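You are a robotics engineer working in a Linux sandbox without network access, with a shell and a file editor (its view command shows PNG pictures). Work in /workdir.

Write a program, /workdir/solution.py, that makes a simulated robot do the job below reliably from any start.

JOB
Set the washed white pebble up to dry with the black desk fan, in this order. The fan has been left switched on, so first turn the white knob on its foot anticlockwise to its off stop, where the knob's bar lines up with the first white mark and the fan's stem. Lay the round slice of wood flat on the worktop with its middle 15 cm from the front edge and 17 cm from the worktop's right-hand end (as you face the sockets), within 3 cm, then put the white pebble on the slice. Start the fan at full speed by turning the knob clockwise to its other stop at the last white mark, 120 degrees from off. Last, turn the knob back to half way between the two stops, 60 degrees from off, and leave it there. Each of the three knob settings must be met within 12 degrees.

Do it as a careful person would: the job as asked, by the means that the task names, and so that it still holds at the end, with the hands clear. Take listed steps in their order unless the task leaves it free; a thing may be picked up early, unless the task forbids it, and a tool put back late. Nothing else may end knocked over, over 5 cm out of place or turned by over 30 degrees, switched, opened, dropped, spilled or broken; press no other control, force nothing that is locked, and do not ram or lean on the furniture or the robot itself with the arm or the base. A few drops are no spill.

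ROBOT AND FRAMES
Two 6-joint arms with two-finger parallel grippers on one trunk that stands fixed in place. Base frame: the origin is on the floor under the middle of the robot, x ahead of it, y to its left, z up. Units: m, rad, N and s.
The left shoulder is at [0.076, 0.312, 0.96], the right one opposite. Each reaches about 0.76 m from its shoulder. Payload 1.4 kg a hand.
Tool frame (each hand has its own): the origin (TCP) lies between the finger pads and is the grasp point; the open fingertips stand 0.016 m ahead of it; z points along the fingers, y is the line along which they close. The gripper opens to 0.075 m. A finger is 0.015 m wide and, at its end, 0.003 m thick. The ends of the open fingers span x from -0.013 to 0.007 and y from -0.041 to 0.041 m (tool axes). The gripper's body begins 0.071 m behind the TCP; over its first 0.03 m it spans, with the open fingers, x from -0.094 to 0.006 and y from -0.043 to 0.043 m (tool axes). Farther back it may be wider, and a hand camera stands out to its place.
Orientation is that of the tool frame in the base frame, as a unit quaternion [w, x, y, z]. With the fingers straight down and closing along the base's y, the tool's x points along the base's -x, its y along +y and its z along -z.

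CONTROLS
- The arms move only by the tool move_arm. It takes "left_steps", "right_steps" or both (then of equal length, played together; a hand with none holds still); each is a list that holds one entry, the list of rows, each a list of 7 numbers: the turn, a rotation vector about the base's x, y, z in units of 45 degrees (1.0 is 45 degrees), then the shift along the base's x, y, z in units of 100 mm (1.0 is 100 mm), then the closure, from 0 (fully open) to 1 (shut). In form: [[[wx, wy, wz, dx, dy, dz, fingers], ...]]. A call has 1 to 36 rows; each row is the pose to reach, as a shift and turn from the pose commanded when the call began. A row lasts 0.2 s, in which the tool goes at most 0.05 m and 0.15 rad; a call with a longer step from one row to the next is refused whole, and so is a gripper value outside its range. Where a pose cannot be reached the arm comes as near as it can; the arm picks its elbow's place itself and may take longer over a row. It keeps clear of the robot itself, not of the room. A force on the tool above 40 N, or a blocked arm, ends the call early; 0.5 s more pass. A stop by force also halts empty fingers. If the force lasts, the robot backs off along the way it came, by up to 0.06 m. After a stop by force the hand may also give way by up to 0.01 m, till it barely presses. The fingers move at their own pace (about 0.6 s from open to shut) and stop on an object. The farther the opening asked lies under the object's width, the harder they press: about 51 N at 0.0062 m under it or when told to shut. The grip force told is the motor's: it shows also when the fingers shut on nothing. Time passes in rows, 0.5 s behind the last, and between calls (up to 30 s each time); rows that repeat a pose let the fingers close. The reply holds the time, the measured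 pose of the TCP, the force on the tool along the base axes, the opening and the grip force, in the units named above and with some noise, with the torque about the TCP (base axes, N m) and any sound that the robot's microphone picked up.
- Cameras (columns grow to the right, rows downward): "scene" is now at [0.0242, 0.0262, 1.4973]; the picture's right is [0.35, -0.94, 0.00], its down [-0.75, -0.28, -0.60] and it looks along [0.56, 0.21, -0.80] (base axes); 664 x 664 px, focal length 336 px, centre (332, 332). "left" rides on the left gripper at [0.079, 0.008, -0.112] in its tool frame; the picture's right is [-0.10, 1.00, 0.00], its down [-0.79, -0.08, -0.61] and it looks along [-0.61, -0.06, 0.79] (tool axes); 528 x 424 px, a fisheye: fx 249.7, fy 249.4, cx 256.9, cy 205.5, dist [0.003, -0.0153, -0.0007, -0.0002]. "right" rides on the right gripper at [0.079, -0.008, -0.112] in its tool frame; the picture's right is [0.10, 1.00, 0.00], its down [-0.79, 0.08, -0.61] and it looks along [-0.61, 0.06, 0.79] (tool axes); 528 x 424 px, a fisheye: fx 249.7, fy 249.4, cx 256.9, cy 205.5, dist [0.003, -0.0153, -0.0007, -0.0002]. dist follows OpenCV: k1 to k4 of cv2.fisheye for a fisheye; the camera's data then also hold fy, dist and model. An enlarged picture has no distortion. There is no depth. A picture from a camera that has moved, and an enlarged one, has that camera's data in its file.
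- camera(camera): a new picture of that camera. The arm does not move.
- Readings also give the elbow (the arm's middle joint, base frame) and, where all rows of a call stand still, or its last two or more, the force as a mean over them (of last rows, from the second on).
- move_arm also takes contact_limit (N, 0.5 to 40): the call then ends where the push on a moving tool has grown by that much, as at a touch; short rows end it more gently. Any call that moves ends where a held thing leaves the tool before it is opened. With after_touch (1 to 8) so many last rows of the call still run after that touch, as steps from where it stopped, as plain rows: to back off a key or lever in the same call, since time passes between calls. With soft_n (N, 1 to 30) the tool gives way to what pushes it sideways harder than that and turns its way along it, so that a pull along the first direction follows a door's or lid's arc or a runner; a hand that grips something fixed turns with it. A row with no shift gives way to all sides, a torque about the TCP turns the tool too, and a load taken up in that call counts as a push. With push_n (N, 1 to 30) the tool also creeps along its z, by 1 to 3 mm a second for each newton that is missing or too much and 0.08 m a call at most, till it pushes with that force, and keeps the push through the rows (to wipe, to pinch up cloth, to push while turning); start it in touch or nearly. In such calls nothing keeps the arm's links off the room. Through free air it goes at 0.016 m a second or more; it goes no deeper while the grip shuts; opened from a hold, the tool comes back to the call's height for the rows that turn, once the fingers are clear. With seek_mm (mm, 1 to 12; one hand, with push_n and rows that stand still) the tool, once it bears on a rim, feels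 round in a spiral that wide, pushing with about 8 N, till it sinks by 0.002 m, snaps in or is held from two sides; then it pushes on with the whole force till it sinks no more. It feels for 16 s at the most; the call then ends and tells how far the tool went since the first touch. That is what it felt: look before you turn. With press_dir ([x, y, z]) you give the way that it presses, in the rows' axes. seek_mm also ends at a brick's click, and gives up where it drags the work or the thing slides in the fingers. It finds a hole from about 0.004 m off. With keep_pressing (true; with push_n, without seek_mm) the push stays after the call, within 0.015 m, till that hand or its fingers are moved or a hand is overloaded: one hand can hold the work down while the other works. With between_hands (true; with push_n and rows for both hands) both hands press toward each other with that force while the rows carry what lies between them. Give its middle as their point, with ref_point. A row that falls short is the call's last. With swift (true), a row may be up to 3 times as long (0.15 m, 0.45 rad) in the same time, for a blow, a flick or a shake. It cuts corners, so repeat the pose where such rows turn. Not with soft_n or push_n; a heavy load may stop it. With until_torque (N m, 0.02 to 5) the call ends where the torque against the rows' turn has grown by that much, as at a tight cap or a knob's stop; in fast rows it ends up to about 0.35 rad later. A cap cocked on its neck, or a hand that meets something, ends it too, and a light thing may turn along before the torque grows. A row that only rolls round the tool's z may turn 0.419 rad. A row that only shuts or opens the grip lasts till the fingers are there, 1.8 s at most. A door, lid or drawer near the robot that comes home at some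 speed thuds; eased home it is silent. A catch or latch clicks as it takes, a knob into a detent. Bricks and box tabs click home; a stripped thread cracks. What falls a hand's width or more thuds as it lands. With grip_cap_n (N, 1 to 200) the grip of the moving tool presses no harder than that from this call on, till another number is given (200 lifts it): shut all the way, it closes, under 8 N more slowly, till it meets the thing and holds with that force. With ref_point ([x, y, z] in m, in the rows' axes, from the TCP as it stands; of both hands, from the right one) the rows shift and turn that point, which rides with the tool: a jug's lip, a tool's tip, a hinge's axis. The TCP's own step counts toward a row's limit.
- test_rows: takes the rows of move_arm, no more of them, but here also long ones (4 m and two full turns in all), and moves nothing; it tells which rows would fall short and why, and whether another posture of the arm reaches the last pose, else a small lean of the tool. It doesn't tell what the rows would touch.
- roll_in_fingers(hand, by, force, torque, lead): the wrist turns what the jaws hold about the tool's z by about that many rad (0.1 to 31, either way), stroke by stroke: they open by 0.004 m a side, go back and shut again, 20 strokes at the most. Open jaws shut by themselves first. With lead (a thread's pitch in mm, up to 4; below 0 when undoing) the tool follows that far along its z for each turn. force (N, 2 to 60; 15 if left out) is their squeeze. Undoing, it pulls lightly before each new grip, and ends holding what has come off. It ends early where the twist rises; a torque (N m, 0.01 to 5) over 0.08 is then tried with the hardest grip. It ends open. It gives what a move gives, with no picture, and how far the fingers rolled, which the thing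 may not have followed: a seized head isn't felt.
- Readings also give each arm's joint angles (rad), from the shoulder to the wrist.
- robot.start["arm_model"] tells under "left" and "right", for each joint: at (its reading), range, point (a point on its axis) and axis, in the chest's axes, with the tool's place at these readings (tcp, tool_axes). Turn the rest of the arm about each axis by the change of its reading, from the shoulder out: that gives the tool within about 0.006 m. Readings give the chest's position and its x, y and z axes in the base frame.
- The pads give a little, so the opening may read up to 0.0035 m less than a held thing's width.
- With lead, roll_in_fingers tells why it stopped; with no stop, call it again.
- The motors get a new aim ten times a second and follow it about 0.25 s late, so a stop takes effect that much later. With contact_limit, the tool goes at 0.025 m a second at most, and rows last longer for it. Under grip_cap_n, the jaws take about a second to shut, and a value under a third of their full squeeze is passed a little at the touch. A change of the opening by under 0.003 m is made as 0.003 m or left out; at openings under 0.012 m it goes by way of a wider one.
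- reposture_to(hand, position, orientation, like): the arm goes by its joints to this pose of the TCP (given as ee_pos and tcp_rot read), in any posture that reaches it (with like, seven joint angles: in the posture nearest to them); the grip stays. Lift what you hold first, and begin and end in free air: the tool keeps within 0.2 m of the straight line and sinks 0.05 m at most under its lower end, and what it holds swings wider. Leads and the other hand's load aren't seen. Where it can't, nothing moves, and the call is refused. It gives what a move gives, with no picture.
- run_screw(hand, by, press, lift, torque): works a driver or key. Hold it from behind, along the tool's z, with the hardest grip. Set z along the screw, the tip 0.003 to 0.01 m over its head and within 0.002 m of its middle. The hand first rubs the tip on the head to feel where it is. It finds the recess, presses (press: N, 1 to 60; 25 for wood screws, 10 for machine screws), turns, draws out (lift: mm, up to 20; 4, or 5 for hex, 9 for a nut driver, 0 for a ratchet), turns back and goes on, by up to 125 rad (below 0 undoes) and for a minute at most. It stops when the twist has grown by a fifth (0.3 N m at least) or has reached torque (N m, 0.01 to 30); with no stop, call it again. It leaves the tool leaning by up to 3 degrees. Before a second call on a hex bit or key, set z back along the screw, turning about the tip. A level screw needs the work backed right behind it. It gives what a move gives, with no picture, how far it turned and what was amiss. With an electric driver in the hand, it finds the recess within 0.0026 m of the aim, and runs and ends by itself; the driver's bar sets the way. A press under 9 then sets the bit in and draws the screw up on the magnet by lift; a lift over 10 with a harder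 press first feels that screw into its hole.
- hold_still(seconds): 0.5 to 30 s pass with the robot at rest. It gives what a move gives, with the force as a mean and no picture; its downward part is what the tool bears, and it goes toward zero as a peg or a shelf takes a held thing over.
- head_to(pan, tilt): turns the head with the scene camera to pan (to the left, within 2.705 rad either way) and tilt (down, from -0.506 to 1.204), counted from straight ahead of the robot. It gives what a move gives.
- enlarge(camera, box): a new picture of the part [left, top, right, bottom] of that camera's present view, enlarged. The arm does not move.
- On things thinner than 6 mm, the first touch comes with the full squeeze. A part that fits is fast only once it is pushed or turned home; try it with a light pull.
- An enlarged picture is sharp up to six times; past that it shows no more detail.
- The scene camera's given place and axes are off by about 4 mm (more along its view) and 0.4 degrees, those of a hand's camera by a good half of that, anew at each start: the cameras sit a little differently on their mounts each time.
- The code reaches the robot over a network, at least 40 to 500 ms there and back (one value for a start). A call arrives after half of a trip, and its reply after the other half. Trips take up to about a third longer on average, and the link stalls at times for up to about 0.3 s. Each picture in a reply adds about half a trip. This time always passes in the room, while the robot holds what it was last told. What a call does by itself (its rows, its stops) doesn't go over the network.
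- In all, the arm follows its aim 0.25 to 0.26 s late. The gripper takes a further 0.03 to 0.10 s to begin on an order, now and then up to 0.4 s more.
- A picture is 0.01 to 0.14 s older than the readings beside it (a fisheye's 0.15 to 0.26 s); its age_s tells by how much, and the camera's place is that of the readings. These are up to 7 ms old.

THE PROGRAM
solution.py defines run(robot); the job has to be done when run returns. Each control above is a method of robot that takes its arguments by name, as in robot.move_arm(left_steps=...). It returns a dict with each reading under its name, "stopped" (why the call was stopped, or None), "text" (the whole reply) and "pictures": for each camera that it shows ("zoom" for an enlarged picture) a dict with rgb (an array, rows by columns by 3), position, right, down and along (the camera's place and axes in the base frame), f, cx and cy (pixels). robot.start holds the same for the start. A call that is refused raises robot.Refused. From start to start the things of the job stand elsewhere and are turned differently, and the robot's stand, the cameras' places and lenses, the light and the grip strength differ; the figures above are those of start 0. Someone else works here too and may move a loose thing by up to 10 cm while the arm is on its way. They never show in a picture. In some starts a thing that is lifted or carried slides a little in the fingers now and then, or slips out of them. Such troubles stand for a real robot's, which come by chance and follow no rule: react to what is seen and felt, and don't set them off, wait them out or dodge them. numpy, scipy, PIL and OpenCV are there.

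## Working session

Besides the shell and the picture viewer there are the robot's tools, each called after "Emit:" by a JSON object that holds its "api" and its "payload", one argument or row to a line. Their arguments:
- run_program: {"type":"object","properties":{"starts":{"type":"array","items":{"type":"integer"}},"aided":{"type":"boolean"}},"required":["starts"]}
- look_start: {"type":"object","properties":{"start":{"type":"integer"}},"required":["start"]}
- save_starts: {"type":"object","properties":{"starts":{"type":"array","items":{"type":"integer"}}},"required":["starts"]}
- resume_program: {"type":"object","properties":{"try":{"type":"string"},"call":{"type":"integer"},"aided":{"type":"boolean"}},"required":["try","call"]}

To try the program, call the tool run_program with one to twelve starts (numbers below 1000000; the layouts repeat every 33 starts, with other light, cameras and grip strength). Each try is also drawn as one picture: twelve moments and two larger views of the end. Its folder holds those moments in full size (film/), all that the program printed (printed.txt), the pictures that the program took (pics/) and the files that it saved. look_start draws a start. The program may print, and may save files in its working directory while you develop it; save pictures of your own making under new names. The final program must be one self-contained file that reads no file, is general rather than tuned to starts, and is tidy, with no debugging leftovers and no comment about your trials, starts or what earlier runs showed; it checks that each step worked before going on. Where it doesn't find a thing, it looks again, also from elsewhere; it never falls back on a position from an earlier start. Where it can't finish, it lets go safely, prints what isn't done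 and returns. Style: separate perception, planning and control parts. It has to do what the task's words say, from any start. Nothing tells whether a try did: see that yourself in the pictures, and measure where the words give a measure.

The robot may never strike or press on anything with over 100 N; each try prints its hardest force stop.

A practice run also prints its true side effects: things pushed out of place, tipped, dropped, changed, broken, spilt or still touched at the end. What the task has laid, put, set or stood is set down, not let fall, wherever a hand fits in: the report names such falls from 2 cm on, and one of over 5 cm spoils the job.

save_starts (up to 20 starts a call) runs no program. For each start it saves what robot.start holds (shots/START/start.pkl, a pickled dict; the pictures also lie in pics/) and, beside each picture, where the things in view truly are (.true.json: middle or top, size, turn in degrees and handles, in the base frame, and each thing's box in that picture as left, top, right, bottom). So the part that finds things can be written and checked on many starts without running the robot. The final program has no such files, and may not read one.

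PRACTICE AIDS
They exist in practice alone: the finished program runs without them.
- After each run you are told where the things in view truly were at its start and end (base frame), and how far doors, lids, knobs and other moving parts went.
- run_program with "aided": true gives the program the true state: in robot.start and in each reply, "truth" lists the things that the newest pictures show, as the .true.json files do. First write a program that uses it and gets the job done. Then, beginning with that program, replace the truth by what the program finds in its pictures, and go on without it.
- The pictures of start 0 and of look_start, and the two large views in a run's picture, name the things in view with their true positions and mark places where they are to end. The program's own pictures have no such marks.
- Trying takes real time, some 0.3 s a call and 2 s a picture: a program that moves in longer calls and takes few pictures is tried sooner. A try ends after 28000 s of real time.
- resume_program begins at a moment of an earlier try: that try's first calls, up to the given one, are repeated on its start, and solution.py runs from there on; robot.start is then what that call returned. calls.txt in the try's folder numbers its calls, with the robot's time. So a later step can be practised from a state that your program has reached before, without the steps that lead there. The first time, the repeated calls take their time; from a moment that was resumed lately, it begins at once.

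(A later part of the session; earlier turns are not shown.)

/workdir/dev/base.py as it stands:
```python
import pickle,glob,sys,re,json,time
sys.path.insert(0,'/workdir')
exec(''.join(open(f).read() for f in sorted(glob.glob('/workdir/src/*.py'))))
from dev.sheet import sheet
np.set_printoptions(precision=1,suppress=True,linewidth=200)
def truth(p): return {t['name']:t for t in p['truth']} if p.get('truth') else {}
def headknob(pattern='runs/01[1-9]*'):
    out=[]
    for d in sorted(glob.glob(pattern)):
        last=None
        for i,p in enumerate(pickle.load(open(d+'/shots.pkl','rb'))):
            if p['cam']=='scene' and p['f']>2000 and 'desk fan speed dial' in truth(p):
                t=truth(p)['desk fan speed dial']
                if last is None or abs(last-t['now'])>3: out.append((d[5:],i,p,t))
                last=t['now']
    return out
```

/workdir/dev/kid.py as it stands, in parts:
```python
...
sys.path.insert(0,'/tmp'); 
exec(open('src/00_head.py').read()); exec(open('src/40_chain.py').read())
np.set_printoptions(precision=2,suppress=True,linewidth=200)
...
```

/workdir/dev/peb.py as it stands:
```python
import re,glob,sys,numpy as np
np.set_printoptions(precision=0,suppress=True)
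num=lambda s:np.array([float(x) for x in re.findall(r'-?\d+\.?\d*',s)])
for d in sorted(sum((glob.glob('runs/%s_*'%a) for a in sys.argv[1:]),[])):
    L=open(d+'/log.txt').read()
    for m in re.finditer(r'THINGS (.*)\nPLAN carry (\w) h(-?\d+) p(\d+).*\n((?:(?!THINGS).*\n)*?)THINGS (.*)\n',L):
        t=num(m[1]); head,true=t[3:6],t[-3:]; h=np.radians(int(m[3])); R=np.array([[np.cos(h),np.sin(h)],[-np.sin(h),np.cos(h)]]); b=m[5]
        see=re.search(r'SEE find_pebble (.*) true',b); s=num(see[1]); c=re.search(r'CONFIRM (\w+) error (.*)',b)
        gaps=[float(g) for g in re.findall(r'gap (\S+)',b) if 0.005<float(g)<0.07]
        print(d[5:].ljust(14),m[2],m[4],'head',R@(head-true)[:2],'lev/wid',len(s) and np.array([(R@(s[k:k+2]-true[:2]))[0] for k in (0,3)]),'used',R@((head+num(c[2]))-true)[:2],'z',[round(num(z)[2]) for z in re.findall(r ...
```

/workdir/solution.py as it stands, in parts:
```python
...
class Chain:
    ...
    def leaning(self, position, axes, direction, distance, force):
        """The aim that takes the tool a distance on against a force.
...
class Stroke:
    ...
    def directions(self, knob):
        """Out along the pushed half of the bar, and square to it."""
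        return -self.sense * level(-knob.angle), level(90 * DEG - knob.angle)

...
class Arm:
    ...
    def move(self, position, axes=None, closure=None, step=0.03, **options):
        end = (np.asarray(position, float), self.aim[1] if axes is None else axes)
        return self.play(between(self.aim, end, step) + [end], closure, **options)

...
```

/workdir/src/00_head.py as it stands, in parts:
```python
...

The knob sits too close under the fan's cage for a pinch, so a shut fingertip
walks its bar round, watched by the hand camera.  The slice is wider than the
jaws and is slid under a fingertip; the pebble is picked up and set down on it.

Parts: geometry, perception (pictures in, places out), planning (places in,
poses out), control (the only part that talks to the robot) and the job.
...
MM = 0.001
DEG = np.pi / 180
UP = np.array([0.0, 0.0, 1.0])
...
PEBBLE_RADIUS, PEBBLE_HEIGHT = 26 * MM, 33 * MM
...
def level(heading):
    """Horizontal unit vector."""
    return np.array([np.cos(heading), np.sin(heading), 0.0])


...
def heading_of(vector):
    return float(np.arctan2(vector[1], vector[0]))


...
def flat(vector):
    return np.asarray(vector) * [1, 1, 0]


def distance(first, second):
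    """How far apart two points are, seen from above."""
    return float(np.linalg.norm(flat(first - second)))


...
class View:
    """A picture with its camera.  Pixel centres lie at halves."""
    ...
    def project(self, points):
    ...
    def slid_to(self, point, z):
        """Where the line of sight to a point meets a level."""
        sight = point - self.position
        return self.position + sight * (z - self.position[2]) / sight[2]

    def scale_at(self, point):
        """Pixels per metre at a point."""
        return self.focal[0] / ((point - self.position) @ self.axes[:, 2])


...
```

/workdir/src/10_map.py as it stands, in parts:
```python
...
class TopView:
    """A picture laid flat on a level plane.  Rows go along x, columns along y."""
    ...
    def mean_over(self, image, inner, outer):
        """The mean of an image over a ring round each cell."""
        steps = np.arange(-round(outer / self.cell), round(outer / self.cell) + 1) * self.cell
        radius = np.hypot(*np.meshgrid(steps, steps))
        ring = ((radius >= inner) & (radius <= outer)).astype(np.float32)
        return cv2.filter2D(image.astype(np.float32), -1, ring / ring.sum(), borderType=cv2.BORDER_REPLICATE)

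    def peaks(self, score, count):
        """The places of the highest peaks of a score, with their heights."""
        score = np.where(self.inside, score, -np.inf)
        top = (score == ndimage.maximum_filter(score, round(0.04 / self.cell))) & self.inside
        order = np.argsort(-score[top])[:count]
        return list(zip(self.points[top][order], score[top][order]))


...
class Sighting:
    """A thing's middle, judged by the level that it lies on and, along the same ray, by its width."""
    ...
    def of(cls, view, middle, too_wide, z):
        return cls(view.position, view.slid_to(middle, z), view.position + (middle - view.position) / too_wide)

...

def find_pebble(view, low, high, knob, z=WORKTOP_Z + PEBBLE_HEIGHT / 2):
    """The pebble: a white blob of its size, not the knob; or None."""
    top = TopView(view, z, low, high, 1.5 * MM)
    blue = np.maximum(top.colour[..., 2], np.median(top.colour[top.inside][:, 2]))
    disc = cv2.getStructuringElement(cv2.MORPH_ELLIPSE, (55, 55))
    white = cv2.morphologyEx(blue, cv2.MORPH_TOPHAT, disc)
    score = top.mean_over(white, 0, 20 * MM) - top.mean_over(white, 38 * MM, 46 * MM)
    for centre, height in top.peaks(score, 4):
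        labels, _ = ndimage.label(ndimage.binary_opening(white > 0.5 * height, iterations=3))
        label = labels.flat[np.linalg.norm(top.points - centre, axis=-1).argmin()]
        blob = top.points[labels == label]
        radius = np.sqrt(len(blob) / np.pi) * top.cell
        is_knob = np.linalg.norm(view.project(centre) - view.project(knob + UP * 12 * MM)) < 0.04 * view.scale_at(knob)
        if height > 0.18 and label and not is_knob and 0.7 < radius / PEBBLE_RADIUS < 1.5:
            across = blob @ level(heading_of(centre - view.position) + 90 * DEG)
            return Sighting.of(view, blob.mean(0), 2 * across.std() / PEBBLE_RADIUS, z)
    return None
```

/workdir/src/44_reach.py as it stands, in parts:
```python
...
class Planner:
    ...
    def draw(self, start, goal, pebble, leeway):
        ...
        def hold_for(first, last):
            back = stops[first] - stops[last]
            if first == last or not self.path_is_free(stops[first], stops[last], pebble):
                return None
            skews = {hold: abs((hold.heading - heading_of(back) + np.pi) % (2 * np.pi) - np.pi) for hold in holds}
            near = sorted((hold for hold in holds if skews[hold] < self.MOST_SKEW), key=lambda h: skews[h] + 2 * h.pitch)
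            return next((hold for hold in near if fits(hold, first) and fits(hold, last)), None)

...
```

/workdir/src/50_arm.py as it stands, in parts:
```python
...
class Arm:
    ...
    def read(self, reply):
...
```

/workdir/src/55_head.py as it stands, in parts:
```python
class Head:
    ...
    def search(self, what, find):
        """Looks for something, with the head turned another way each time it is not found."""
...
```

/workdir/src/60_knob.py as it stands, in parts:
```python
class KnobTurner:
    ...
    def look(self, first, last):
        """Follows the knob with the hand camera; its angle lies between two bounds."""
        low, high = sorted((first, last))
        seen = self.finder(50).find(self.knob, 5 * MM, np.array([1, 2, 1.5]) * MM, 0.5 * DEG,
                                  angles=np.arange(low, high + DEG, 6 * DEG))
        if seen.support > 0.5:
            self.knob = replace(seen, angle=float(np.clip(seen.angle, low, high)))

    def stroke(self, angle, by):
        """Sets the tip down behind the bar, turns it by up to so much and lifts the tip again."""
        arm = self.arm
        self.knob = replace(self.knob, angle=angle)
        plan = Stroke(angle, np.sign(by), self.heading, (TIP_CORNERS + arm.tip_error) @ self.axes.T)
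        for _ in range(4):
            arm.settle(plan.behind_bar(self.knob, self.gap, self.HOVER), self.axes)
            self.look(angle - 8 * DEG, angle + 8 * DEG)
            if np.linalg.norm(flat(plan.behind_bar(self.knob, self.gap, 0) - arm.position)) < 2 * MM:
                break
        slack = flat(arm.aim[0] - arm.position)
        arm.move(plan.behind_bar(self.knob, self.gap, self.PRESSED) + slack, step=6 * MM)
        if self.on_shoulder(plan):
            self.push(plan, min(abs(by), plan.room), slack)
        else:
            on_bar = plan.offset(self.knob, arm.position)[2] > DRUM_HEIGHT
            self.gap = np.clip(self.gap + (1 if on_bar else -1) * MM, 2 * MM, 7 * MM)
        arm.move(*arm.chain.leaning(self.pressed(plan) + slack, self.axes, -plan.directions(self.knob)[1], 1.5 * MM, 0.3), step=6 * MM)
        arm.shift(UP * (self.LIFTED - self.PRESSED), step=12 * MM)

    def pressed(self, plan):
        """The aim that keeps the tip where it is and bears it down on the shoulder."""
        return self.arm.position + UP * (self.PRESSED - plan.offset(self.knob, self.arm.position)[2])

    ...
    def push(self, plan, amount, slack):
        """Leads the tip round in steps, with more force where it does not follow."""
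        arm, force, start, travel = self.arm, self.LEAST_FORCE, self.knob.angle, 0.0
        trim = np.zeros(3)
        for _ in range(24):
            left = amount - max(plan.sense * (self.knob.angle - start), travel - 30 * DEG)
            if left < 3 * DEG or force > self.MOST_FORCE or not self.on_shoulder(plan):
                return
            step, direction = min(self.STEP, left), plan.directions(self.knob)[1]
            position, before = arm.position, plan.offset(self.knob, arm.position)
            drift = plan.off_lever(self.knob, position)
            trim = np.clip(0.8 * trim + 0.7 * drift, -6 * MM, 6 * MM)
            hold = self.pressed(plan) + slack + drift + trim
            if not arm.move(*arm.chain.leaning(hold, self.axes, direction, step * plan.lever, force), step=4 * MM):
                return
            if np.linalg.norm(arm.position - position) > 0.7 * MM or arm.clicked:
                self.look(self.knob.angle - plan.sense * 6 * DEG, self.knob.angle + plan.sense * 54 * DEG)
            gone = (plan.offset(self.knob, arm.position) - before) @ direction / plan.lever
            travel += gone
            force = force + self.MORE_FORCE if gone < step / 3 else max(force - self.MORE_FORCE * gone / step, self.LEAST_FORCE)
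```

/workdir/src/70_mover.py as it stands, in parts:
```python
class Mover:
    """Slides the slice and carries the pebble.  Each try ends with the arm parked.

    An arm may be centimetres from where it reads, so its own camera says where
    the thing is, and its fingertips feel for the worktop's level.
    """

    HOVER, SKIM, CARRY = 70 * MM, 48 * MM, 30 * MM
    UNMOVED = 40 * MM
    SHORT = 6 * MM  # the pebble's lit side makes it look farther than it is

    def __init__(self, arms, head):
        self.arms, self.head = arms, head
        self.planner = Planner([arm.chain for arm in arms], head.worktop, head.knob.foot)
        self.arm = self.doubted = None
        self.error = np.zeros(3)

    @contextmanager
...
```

```bash
cd /workdir; python dev/peb.py 022 023 024 | cut -c1-190; cat dev/sub.py
```

```text
022_start11    l 46 head [-6.  2.] lev/wid [2. 3.] used [2. 2.] z [1, 9] gap [0.0512] [0.0512]   end [ 1. -3.]
022_start13    l 37 head [-1.  3.] lev/wid [ 4. 15.] used [4. 7.] z [-1, 7] gap [0.0509] [0.0509]   end [-1.  6.]
022_start19    l 37 head [3. 1.] lev/wid [10.  4.] used [ 4. -2.] z [4, 10] gap [0.0513] [0.0513]   end [-0.  1.]
022_start7     l 49 head [ 1. -3.] lev/wid [19. 17.] used [17. -2.] z [7, 16] gap [0.0453] [0.045]   end [1. 1.]
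022_start8     l 46 head [5. 0.] lev/wid [7. 6.] used [ 6. -2.] z [0, 6] gap [0.0497] [0.0496]   end [ 6. -0.]
022_start9     l 42 head [-10.  -1.] lev/wid [22. 16.] used [16. -1.] z [8] gap [0.0426] [0.0426] LOST F end [ 29. 213.]
023_start14    l 37 head [-7. -3.] lev/wid [8. 4.] used [4. 1.] z [3, 8] gap [0.0505] [0.0505]   end [6. 2.]
023_start15    l 37 head [-1.  3.] lev/wid [6. 6.] used [ 6. -1.] z [4, 11] gap [0.0491] [0.0489]   end [1. 3.]
023_start16    l 37 head [-6. -1.] lev/wid [34. 18.] used [18. -8.] z [13, 24] gap [0.051] [0.051]   end [1. 8.]
023_start17    l 37 head [2. 5.] lev/wid [14. 14.] used [14. -5.] z [3, 10] gap [0.0478] [0.0478]   end [ 3. -2.]
023_start18    l 37 head [ 8. -7.] lev/wid [14. 12.] used [12.  2.] z [8, 14] gap [0.0496] [0.0496]   end [-2. 13.]
023_start20    l 46 head [ 4. -5.] lev/wid [11. 19.] used [11.  1.] z [0, 3] gap [0.0508] [0.0508]   end [ 2. -2.]
023_start21    l 46 head [2. 7.] lev/wid [25. 11.] used [11. -6.] z [9, 16] gap [0.0509] [0.0502]   end [ 3. -1.]
023_start22    l 49 head [2. 5.] lev/wid [43. 17.] used [18. -5.] z [13, 23] gap [0.0493] [0.0493]   end [3. 5.]
024_start23    l 46 head [-5.  1.] lev/wid [29.  5.] used [ 5. -1.] z [11, 20] gap [0.0513] [0.0513]   end [6. 7.]
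024_start23    r 37 head [-2.  5.] lev/wid [-9. 21.] used [-2. -0.] z [-8, -8] gap [0.051] [0.051]   end [6. 1.]
024_start23    r 37 head [3. 0.] lev/wid [-0. 52.] used [ 3. -2.] z [4, 4] gap [0.0462] [0.0461]   end [-9. -7.]
024_start23    r 37 head [-3.  4.] lev/wid [-13.  29.] used [-3. -1.] z [-20, -9] gap [0.0488] [0.0488]   end [3. 1.]
024_start23    l 46 head [-6. -0.] lev/wid 0 used [-6. -0.] z [] gap [] []   end [0. 3.]
024_start23    l 49 head [-5.  0.] lev/wid 0 used [-5.  0.] z [] gap [] []   end [18.  9.]
024_start23    l 49 head [-5.  0.] lev/wid 0 used [-5.  0.] z [] gap [] []   end [23. 39.]
024_start23    r 37 head [-2.  4.] lev/wid [-9. 17.] used [-2. -0.] z [-9, -8] gap [0.0488] [0.0488]   end [10.  6.]
024_start24    l 37 head [-3.  3.] lev/wid [26. 14.] used [14. -5.] z [11, 18] gap [0.0506] [0.0506]   end [ 1. 11.]
024_start24    l 37 head [-5.  1.] lev/wid [34. 15.] used [ 15. -12.] z [13, 19] gap [0.0506] [0.0506]   end [-2. -2.]
024_start24    l 37 head [-5.  2.] lev/wid [37. 16.] used [ 16. -13.] z [14, 18] gap [0.0506] [0.0506]   end [ 4. -7.]
024_start24    l 37 head [-4.  3.] lev/wid [36. 13.] used [13. -9.] z [12, 19] gap [0.0506] [0.0506]   end [0. 3.]
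024_start24    l 37 head [-5.  2.] lev/wid [38. 18.] used [ 18. -11.] z [13, 17] gap [0.0502] [0.0502]   end [-90. 213.]
024_start24    l 37 head [-3.  4.] lev/wid [25. 12.] used [12. -3.] z [11, 16] gap [0.0506] [0.0502]   end [ 1. 12.]
024_start25    l 37 head [-5.  3.] lev/wid [37. 18.] used [18.  2.] z [13, 25] gap [0.0507] [0.0477]   end [-3. 26.]
024_start25    l 37 head [-7. -0.] lev/wid [51. 16.] used [16. -5.] z [13, 19] gap [0.0516] [0.0516]   end [3. 8.]
024_start25    l 37 head [-7.  1.] lev/wid 0 used [-7.  1.] z [] gap [] []   end [16. 19.]
024_start25    l 37 head [-8.  1.] lev/wid 0 used [-8.  1.] z [] gap [] []   end [30. 30.]
024_start25    l 37 head [-7.  1.] lev/wid [50. 19.] used [19. -4.] z [16, 21] gap [0.0492] [0.0486]   end [1. 6.]
def sub(f,a,b):
    s=open(f).read(); assert s.count(a)==1,(f,a,s.count(a)); open(f,'w').write(s.replace(a,b))
```

```bash
cd /workdir; python - <<'EOF'
from dev.sub import sub
sub('src/10_map.py','''        blob = top.points[labels == label]
        radius = np.sqrt(len(blob) / np.pi) * top.cell
        is_knob = np.linalg.norm(view.project(centre) - view.project(knob + UP * 12 * MM)) < 0.04 * view.scale_at(knob)
        if height > 0.18 and label and not is_knob and 0.7 < radius / PEBBLE_RADIUS < 1.5:
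            across = blob @ level(heading_of(centre - view.position) + 90 * DEG)
            return Sighting.of(view, blob.mean(0), 2 * across.std() / PEBBLE_RADIUS, z)
    return None
''','''        is_knob = np.linalg.norm(view.project(centre) - view.project(knob + UP * 12 * MM)) < 0.04 * view.scale_at(knob)
        if height > 0.18 and label and not is_knob:
            middle, (narrow, wide) = apparent_ellipse(view, top.points[labels == label])
            if 0.6 < narrow / (PEBBLE_HEIGHT / 2) < 1.75 and 0.65 < wide / PEBBLE_RADIUS < 1.45:
                return Sighting.of(view, middle, wide / PEBBLE_RADIUS, z)
    return None
''')
sub('src/10_map.py','''def find_pebble(view''','''def apparent_ellipse(view, cells):
    """The middle and the two half-widths of a patch of a level plane, as the camera sees it."""
    sights = cells - view.position
    ranges = np.linalg.norm(sights, axis=1)
    rays, weights = sights / ranges[:, None], ranges ** -3
    middle = view.slid_to(view.position + weights @ rays, cells[0, 2])
    spread = np.sqrt(np.linalg.eigvalsh(np.cov(rays.T, aweights=weights))[1:])
    return middle, 2 * spread * np.linalg.norm(middle - view.position)


def find_pebble(view''')
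sub('src/70_mover.py','SHORT = 6 * MM','SHORT = 5 * MM')
EOF
cat > dev/t13.py <<'EOF'
exec(open('dev/base.py').read())
far=np.array([2.,0,.95]); n0=0; E=[]
D=pickle.load(open('dev/pebs.pkl','rb'))
for i in range(33):
    s=pickle.load(open(f'shots/{i}/start.pkl','rb')); T={t['name']:t for t in json.load(open(f'shots/{i}/pics/000_scene.true.json'))['things']}
    D.append((f'raw{i}','scene',s['pictures']['scene'],np.array(T['white quartz pebble']['centre'])))
    
for n,cam,p,c in D:
    v=View(p); z=0.9385 if c[2]>.935 and cam!='scene' else .9265
    w=.13 if cam!='scene' else .25
    r=find_pebble(v,c-w,c+w,far,z)
    if r is None or distance(r.by_level,c)>(.055 if cam!='scene' else .02): print('miss',n,cam,r and (r.by_level-c)/MM)
    for d in ((.2,0,0),(.2,.2,0),(0,.22,0),(0,-.22,0),(-.18,0,0),(-.18,.2,0)):
        if np.all(v.project(c+d)>20) and np.all(v.project(c+d)<v.size-20):
            r=find_pebble(v,c+d-.13,c+d+.13,far,z)
            if r and distance(r.by_level,c)>.07: print('false',n,cam,d,r.by_level/MM); n0+=1
print(len(D),n0)
EOF
python dev/t13.py | awk 'NR<40 || /^miss/ || /^[0-9]/'
```

```text
false 019_start0:6 scene (0, 0.22, 0) [589.8 491.6 926.5]
false 019_start0:15 left (0.2, 0.2, 0) [693.3 522.1 926.5]
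false 019_start0:18 scene (0.2, 0, 0) [698.1  25.6 926.5]
false 019_start1:18 scene (0.2, 0, 0) [ 760.  -128.4  926.5]
false 019_start1:18 scene (-0.18, 0, 0) [ 297.1 -229.2  926.5]
false 019_start17:18 scene (0.2, 0, 0) [702.1 -31.  926.5]
false 019_start19:6 scene (0.2, 0.2, 0) [683.8 383.3 926.5]
false 020_start12:30 scene (0.2, 0, 0) [ 756.9 -130.2  926.5]
false 020_start3:26 right (0.2, 0, 0) [765.3  11.  926.5]
false 020_start3:26 right (0.2, 0.2, 0) [766.5 299.  926.5]
false 020_start3:29 scene (0.2, 0, 0) [ 698.3 -190.3  926.5]
false 020_start5:36 scene (0.2, 0, 0) [690.4 -29.1 926.5]
false 021_start10:25 left (0.2, 0.2, 0) [753.5 502.  926.5]
false 021_start10:26 scene (0.2, 0, 0) [692.5 -33.2 926.5]
false 021_start19:19 scene (0.2, 0.2, 0) [683.6 383.2 926.5]
false 021_start19:40 left (0.2, 0.2, 0) [760.4 387.8 926.5]
false 021_start19:41 scene (0.2, 0, 0) [699.3 -85.3 926.5]
false 021_start6:32 left (0.2, 0.2, 0) [761.7 329.9 926.5]
false 021_start6:33 scene (0.2, 0, 0) [ 753.8 -136.6  926.5]
false 021_start6:33 scene (-0.18, 0, 0) [ 294.2 -233.7  926.5]
false 022_start11:26 scene (0.2, 0, 0) [ 742.2 -133.6  926.5]
false 022_start13:28 left (0.2, 0.2, 0) [639.2 491.8 926.5]
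false 022_start13:29 scene (0.2, 0, 0) [691.4 -26.7 926.5]
false 022_start19:21 scene (0.2, 0.2, 0) [682.9 383.1 926.5]
false 022_start19:26 left (0.2, 0.2, 0) [757.1 387.7 926.5]
false 022_start19:27 scene (0.2, 0, 0) [699.9 -85.9 926.5]
false 022_start7:24 left (0.2, 0.2, 0) [781.8 317.8 926.5]
false 022_start7:25 scene (0.2, 0, 0) [ 749.3 -143.3  926.5]
false 022_start8:25 scene (0.2, 0.2, 0) [737.6 330.5 926.5]
false 022_start8:29 scene (0.2, 0, 0) [ 753.7 -138.7  926.5]
false 022_start8:29 scene (-0.18, 0, 0) [ 295.1 -234.5  926.5]
false 022_start9:24 left (0.2, 0.2, 0) [812.5 345.  926.5]
false 022_start9:27 scene (0.2, 0, 0) [ 735.9 -131.8  926.5]
false 023_start14:21 scene (0.2, 0.2, 0) [679.8 435.3 926.5]
false 023_start14:25 scene (0.2, 0, 0) [686.9 -31.3 926.5]
false 023_start15:33 scene (0.2, 0, 0) [694.4 -78.8 926.5]
false 023_start16:24 scene (0.2, 0.2, 0) [683.  389.3 926.5]
false 023_start16:28 scene (0.2, 0, 0) [687.4 -82.1 926.5]
false 023_start17:30 left (0.2, 0.2, 0) [737.8 426.4 926.5]
159 111
```

```bash
cd /workdir; cat > dev/t14.py <<'EOF'
exec(open('dev/base.py').read())
D=pickle.load(open('dev/pebs.pkl','rb'))
KN={}
for i in range(33):
    s=pickle.load(open(f'shots/{i}/start.pkl','rb')); T={t['name']:t for t in json.load(open(f'shots/{i}/pics/000_scene.true.json'))['things']}
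    KN[i]=np.array(T['desk fan speed dial'].get('centre',T['desk fan speed dial'].get('at',[0,0,0]))) if 'desk fan speed dial' in T else None
    D.append((f'raw_start{i}:0','scene',s['pictures']['scene'],np.array(T['white quartz pebble']['centre'])))
print(T['desk fan speed dial'])
def cands(view, low, high, z):
    top = TopView(view, z, low, high, 1.5 * MM)
    blue = np.maximum(top.colour[..., 2], np.median(top.colour[top.inside][:, 2]))
    disc = cv2.getStructuringElement(cv2.MORPH_ELLIPSE, (55, 55))
    white = cv2.morphologyEx(blue, cv2.MORPH_TOPHAT, disc)
    score = top.mean_over(white, 0, 20 * MM) - top.mean_over(white, 38 * MM, 46 * MM)
    for centre, height in top.peaks(score, 4):
        labels, _ = ndimage.label(ndimage.binary_opening(white > 0.5 * height, iterations=3))
        label = labels.flat[np.linalg.norm(top.points - centre, axis=-1).argmin()]
        if height > 0.18 and label:
            middle, (narrow, wide) = apparent_ellipse(view, top.points[labels == label])
            yield middle,height,narrow/(PEBBLE_HEIGHT/2),wide/PEBBLE_RADIUS
TR={'scene':[],'hand':[]}
for n,cam,p,c in D:
    v=View(p); z=0.9385 if c[2]>.935 and cam!='scene' else .9265
    k=KN[int(re.search(r'start(\d+)',n)[1])%33]
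    lo,hi=(c-.13,c+.13) if cam!='scene' else (k+(-.4,-.27,0),k+(.1,.42,0))
    for m,h,a,b in cands(v,lo,hi,z):
        if distance(m,c)<.06: TR['scene' if cam=='scene' else 'hand'].append((h,a,b))
        elif 0.6<a<1.75 and .65<b<1.45 and np.linalg.norm(v.project(m) - v.project(k)) > 0.04 * v.scale_at(k): print(n,cam,(m-k)/MM,'%.2f %.2f %.2f'%(h,a,b))
np.set_printoptions(precision=2)
for k in TR: print(k,len(TR[k]),np.percentile(TR[k],[0,5,50,95,100],axis=0).T)
EOF
python dev/t14.py | tail -50
```

```text
{'name': 'desk fan speed dial', 'centre': [0.663, -0.13, 0.957], 'handles': [[0.663, -0.13, 0.956]], 'moves': 'turns', 'axis': [0.0, 0.0, -1.0], 'pivot': [0.663, -0.13, 0.946], 'now': 85.0, 'shut_open': [0.0, 120.0], 'box': [305, 220, 317, 233]}
019_start19:6 scene [ 54.8 408.6 -30.5] 0.33 0.70 1.05
020_start3:21 scene [ 54.5 410.4 -30.5] 0.19 0.61 0.95
021_start19:19 scene [ 54.9 408.7 -30.5] 0.32 0.70 1.05
021_start19:41 scene [ 54.8 408.6 -30.5] 0.32 0.70 1.05
022_start19:21 scene [ 53.8 408.6 -30.5] 0.33 0.71 1.05
022_start19:27 scene [ 54.2 408.7 -30.5] 0.32 0.71 1.06
022_start7:21 scene [ 49.5 409.8 -30.5] 0.20 0.64 0.95
022_start7:25 scene [ 49.7 409.8 -30.5] 0.20 0.64 0.94
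022_start8:25 scene [ 54.  409.6 -30.5] 0.21 0.66 1.00
022_start8:29 scene [ 53.8 409.5 -30.5] 0.21 0.66 0.99
023_start14:21 scene [ 36.1 411.  -30.5] 0.26 0.61 0.96
023_start14:25 scene [ 36.7 410.9 -30.5] 0.27 0.62 0.98
023_start16:24 scene [ 41.7 409.6 -30.5] 0.21 0.63 0.85
023_start16:28 scene [ 42.  409.7 -30.5] 0.21 0.62 0.87
023_start18:30 scene [ 57.4 406.9 -30.5] 0.27 0.85 1.05
023_start18:34 scene [ 57.  406.9 -30.5] 0.27 0.85 1.03
023_start20:21 scene [ 54.3 408.5 -30.5] 0.19 0.71 1.06
023_start20:25 scene [ 53.7 408.4 -30.5] 0.19 0.72 1.04
raw_start8:0 scene [ 50.5 409.2 -30.5] 0.23 0.68 0.96
raw_start14:0 scene [ 35.9 410.9 -30.5] 0.24 0.61 0.91
raw_start16:0 scene [ 43.7 409.7 -30.5] 0.21 0.60 0.88
raw_start18:0 scene [-187.7  403.3  -30.5] 0.42 0.76 1.01
raw_start18:0 scene [ 56.7 406.8 -30.5] 0.29 0.86 1.03
raw_start19:0 scene [ 57.4 408.5 -30.5] 0.31 0.71 1.01
raw_start26:0 scene [ 42.  409.2 -30.5] 0.28 0.68 1.01
raw_start27:0 scene [ 47.3 409.7 -30.5] 0.19 0.69 1.08
raw_start28:0 scene [ 45.8 408.8 -30.5] 0.22 0.71 1.01
raw_start29:0 scene [ 55.5 409.3 -30.5] 0.28 0.69 1.05
raw_start30:0 scene [ 38.3 408.9 -30.5] 0.19 0.69 0.98
scene 111 [[0.46 0.5  0.56 0.64 0.67]
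 [0.98 1.17 1.28 1.36 1.39]
 [0.86 0.87 0.94 0.99 1.92]]
hand 50 [[0.32 0.41 0.57 0.64 0.64]
 [0.81 0.97 1.23 1.36 1.37]
 [0.74 0.78 1.04 1.23 1.24]]
```

```bash
cd /workdir; python - <<'EOF'
from dev.sub import sub
sub('src/10_map.py','if height > 0.18 and label','if height > 0.24 and label')
sub('src/10_map.py','if 0.6 < narrow / (PEBBLE_HEIGHT / 2) < 1.75','if 0.72 < narrow / (PEBBLE_HEIGHT / 2) < 1.75')
sub('dev/t14.py',"        if distance(m,c)<.06: TR","        if distance(m,c)<.06 and b>1.3: print('WIDE',n,cam,(m-c)/MM,h,a,b,(c-k)/MM)\n        if distance(m,c)<.06: TR")
EOF
python dev/t14.py | grep WIDE
```

```text
WIDE raw_start21:0 scene [11.6 21.4  0.5] 0.5841327 1.1869317702214415 1.919599215464841 [-93. 211. -31.]
```

```bash
cd /workdir; python - <<'EOF'
import pickle
from PIL import Image
s=pickle.load(open('shots/21/start.pkl','rb'))
Image.fromarray(s['pictures']['scene']['rgb']).resize((996,996)).save('view/a.jpg',quality=90)
EOF
```

```text
(no output)
```

View /workdir/view/a.jpg

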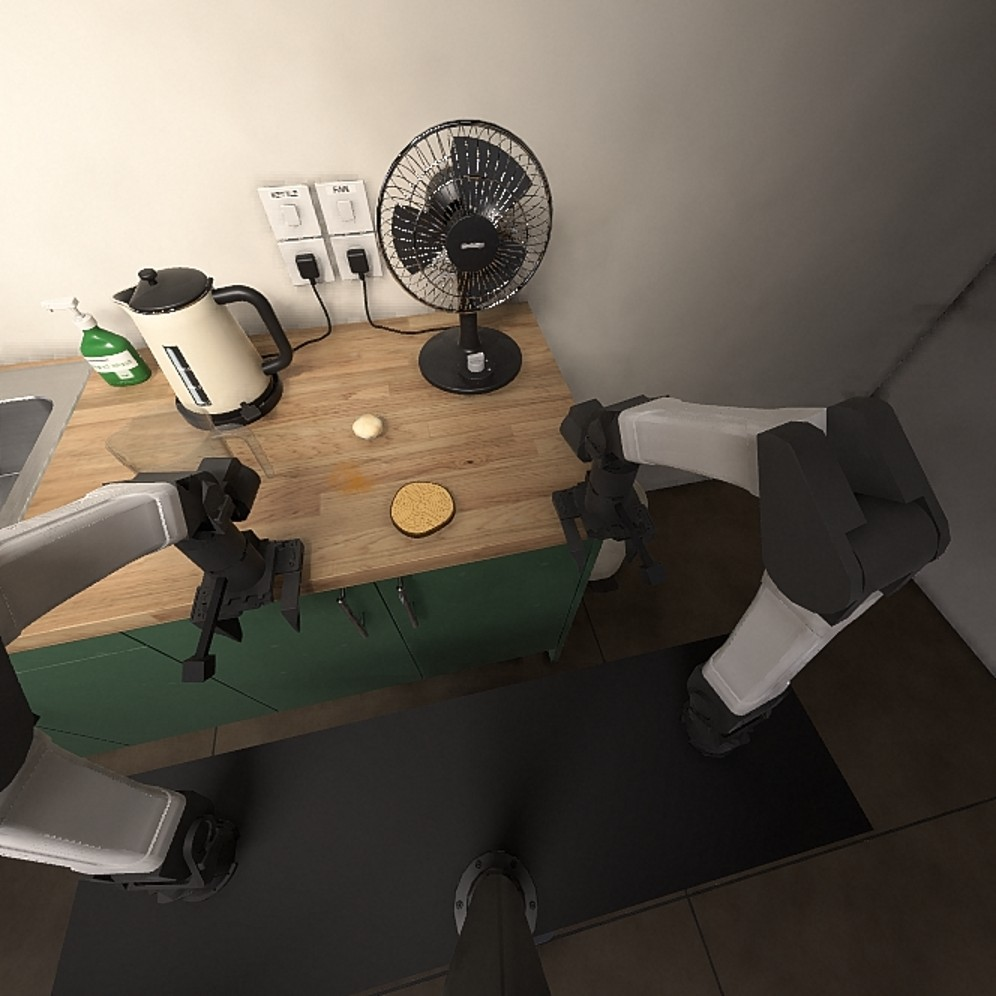

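```bash
cd /workdir; python - <<'EOF'
from dev.sub import sub
sub('src/10_map.py','''    for centre, height in top.peaks(score, 4):
        labels, _ = ndimage.label(ndimage.binary_opening(white > 0.5 * height, iterations=3))
''','''    for (centre, height), share in product(top.peaks(score, 4), (0.5, 0.7)):
        labels, _ = ndimage.label(ndimage.binary_opening(white > share * height, iterations=3))
''')
EOF
cat > dev/t13.py <<'EOF'
exec(open('dev/base.py').read())
E=[]; KN={}
D=pickle.load(open('dev/pebs.pkl','rb'))
for i in range(33):
    s=pickle.load(open(f'shots/{i}/start.pkl','rb')); T={t['name']:t for t in json.load(open(f'shots/{i}/pics/000_scene.true.json'))['things']}
    KN[i]=np.array(T['desk fan speed dial']['pivot'])
    D.append((f'raw_start{i}:0','scene',s['pictures']['scene'],np.array(T['white quartz pebble']['centre'])))
for n,cam,p,c in D:
    v=View(p); z=0.9385 if c[2]>.935 and cam!='scene' else .9265
    k=KN[int(re.search(r'start(\d+)',n)[1])%33]
    lo,hi=(c-.13,c+.13) if cam!='scene' else (k+(-.4,-.27,0),k+(.1,.42,0))
    r=find_pebble(v,lo,hi,k,z)
    if r is None or distance(r.by_level,c)>(.055 if cam!='scene' else .014): print('miss',n,cam,r and (r.by_level-c)/MM)
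print(len(D))
EOF
python dev/t13.py
```

```text
miss 019_start1:6 scene [ 9.5 11.9  0.5]
miss 019_start1:18 scene [ 16.1   8.2 -11.5]
miss 020_start12:30 scene [ 15.2   4.9 -11.5]
miss 023_start18:34 scene [ 13.9  -7.4 -11.5]
miss raw_start1:0 scene [10.8 12.   0.5]
miss raw_start4:0 scene [-13.7   7.    0.5]
159
```

```bash
cd /workdir; python - <<'EOF'
from dev.sub import sub
sub('src/00_head.py','''The knob sits too close under the fan's cage for a pinch, so a shut fingertip
walks its bar round, watched by the hand camera.  The slice is wider than the
jaws and is slid under a fingertip; the pebble is picked up and set down on it.
''','''The knob sits too close under the fan's cage for a pinch, so a shut fingertip
walks its bar round, watched by the hand camera.  The slice is wider than the
jaws, so the open fingertips draw it along the worktop to its place.  The pebble
is picked up and set down on it.
''')
sub('src/60_knob.py','''        arm.move(*arm.chain.leaning(self.pressed(plan) + slack, self.axes, -plan.directions(self.knob)[1], 1.5 * MM, 0.3), step=6 * MM)
''','''        off_bar = -plan.directions(self.knob)[1]
        arm.move(*arm.chain.leaning(self.pressed(plan) + slack, self.axes, off_bar, 1.5 * MM, 0.3), step=6 * MM)
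''')
sub('src/60_knob.py','''            force = force + self.MORE_FORCE if gone < step / 3 else max(force - self.MORE_FORCE * gone / step, self.LEAST_FORCE)
''','''            if gone < step / 3:
                force += self.MORE_FORCE
            else:
                force = max(force - self.MORE_FORCE * gone / step, self.LEAST_FORCE)
''')
sub('src/60_knob.py','''np.array([1, 2, 1.5]) * MM, 0.5 * DEG,
                                  angles''','''np.array([1, 2, 1.5]) * MM, 0.5 * DEG,
                                    angles''')
sub('src/44_reach.py','''            near = sorted((hold for hold in holds if skews[hold] < self.MOST_SKEW), key=lambda h: skews[h] + 2 * h.pitch)
''','''            near = [hold for hold in holds if skews[hold] < self.MOST_SKEW]
            near.sort(key=lambda hold: skews[hold] + 2 * hold.pitch)
''')
EOF
cat src/*.py > /tmp/all.py; awk 'length>120{print FILENAME": "FNR": "length}' src/*.py; python - <<'EOF'
import ast,re,collections
s=open('/tmp/all.py').read(); t=ast.parse(s)
names=collections.Counter(re.findall(r'[A-Za-z_]\w*',s))
for n in ast.walk(t):
    if isinstance(n,(ast.FunctionDef,ast.ClassDef)) and names[n.name]<2: print('def',n.name)
    if isinstance(n,ast.Name) and isinstance(n.ctx,ast.Store) and names[n.id]<2: print('var',n.id)
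    if isinstance(n,ast.Attribute) and isinstance(n.ctx,ast.Store) and names[n.attr]<2: print('attr',n.attr)
    if isinstance(n,ast.alias) and names[n.name.split('.')[-1] if not n.asname else n.asname]<2: print('imp',n.name)
EOF
cat src/*.py dev/log.py > solution.py; cat dev/ks.sh dev/ms.sh
```

```text
def run
for d in runs/$1_*; do echo -n "$d: "; grep "^TIP\|^STROKE\|stopped\|out of reach" $d/log.txt | sed 's/STROKE from //; s/ -> true /→/; s/ by /:/' | cut -c1-100 | tr '\n' '|'; echo; done
for d in runs/$1_*; do echo "== $d"; grep "^THINGS\|^CONFIRM\|^TOUCH\|^PLAN\|!!" $d/log.txt | grep -v "heard: click" | sed 's/the force on the tool passed its limit/F/; s/\. \+/ /g; s/  */ /g; s/ 922 \]/]/; s/ 916\.\]/]/; s/ 910 \]/]/' | cut -c1-130; done
```

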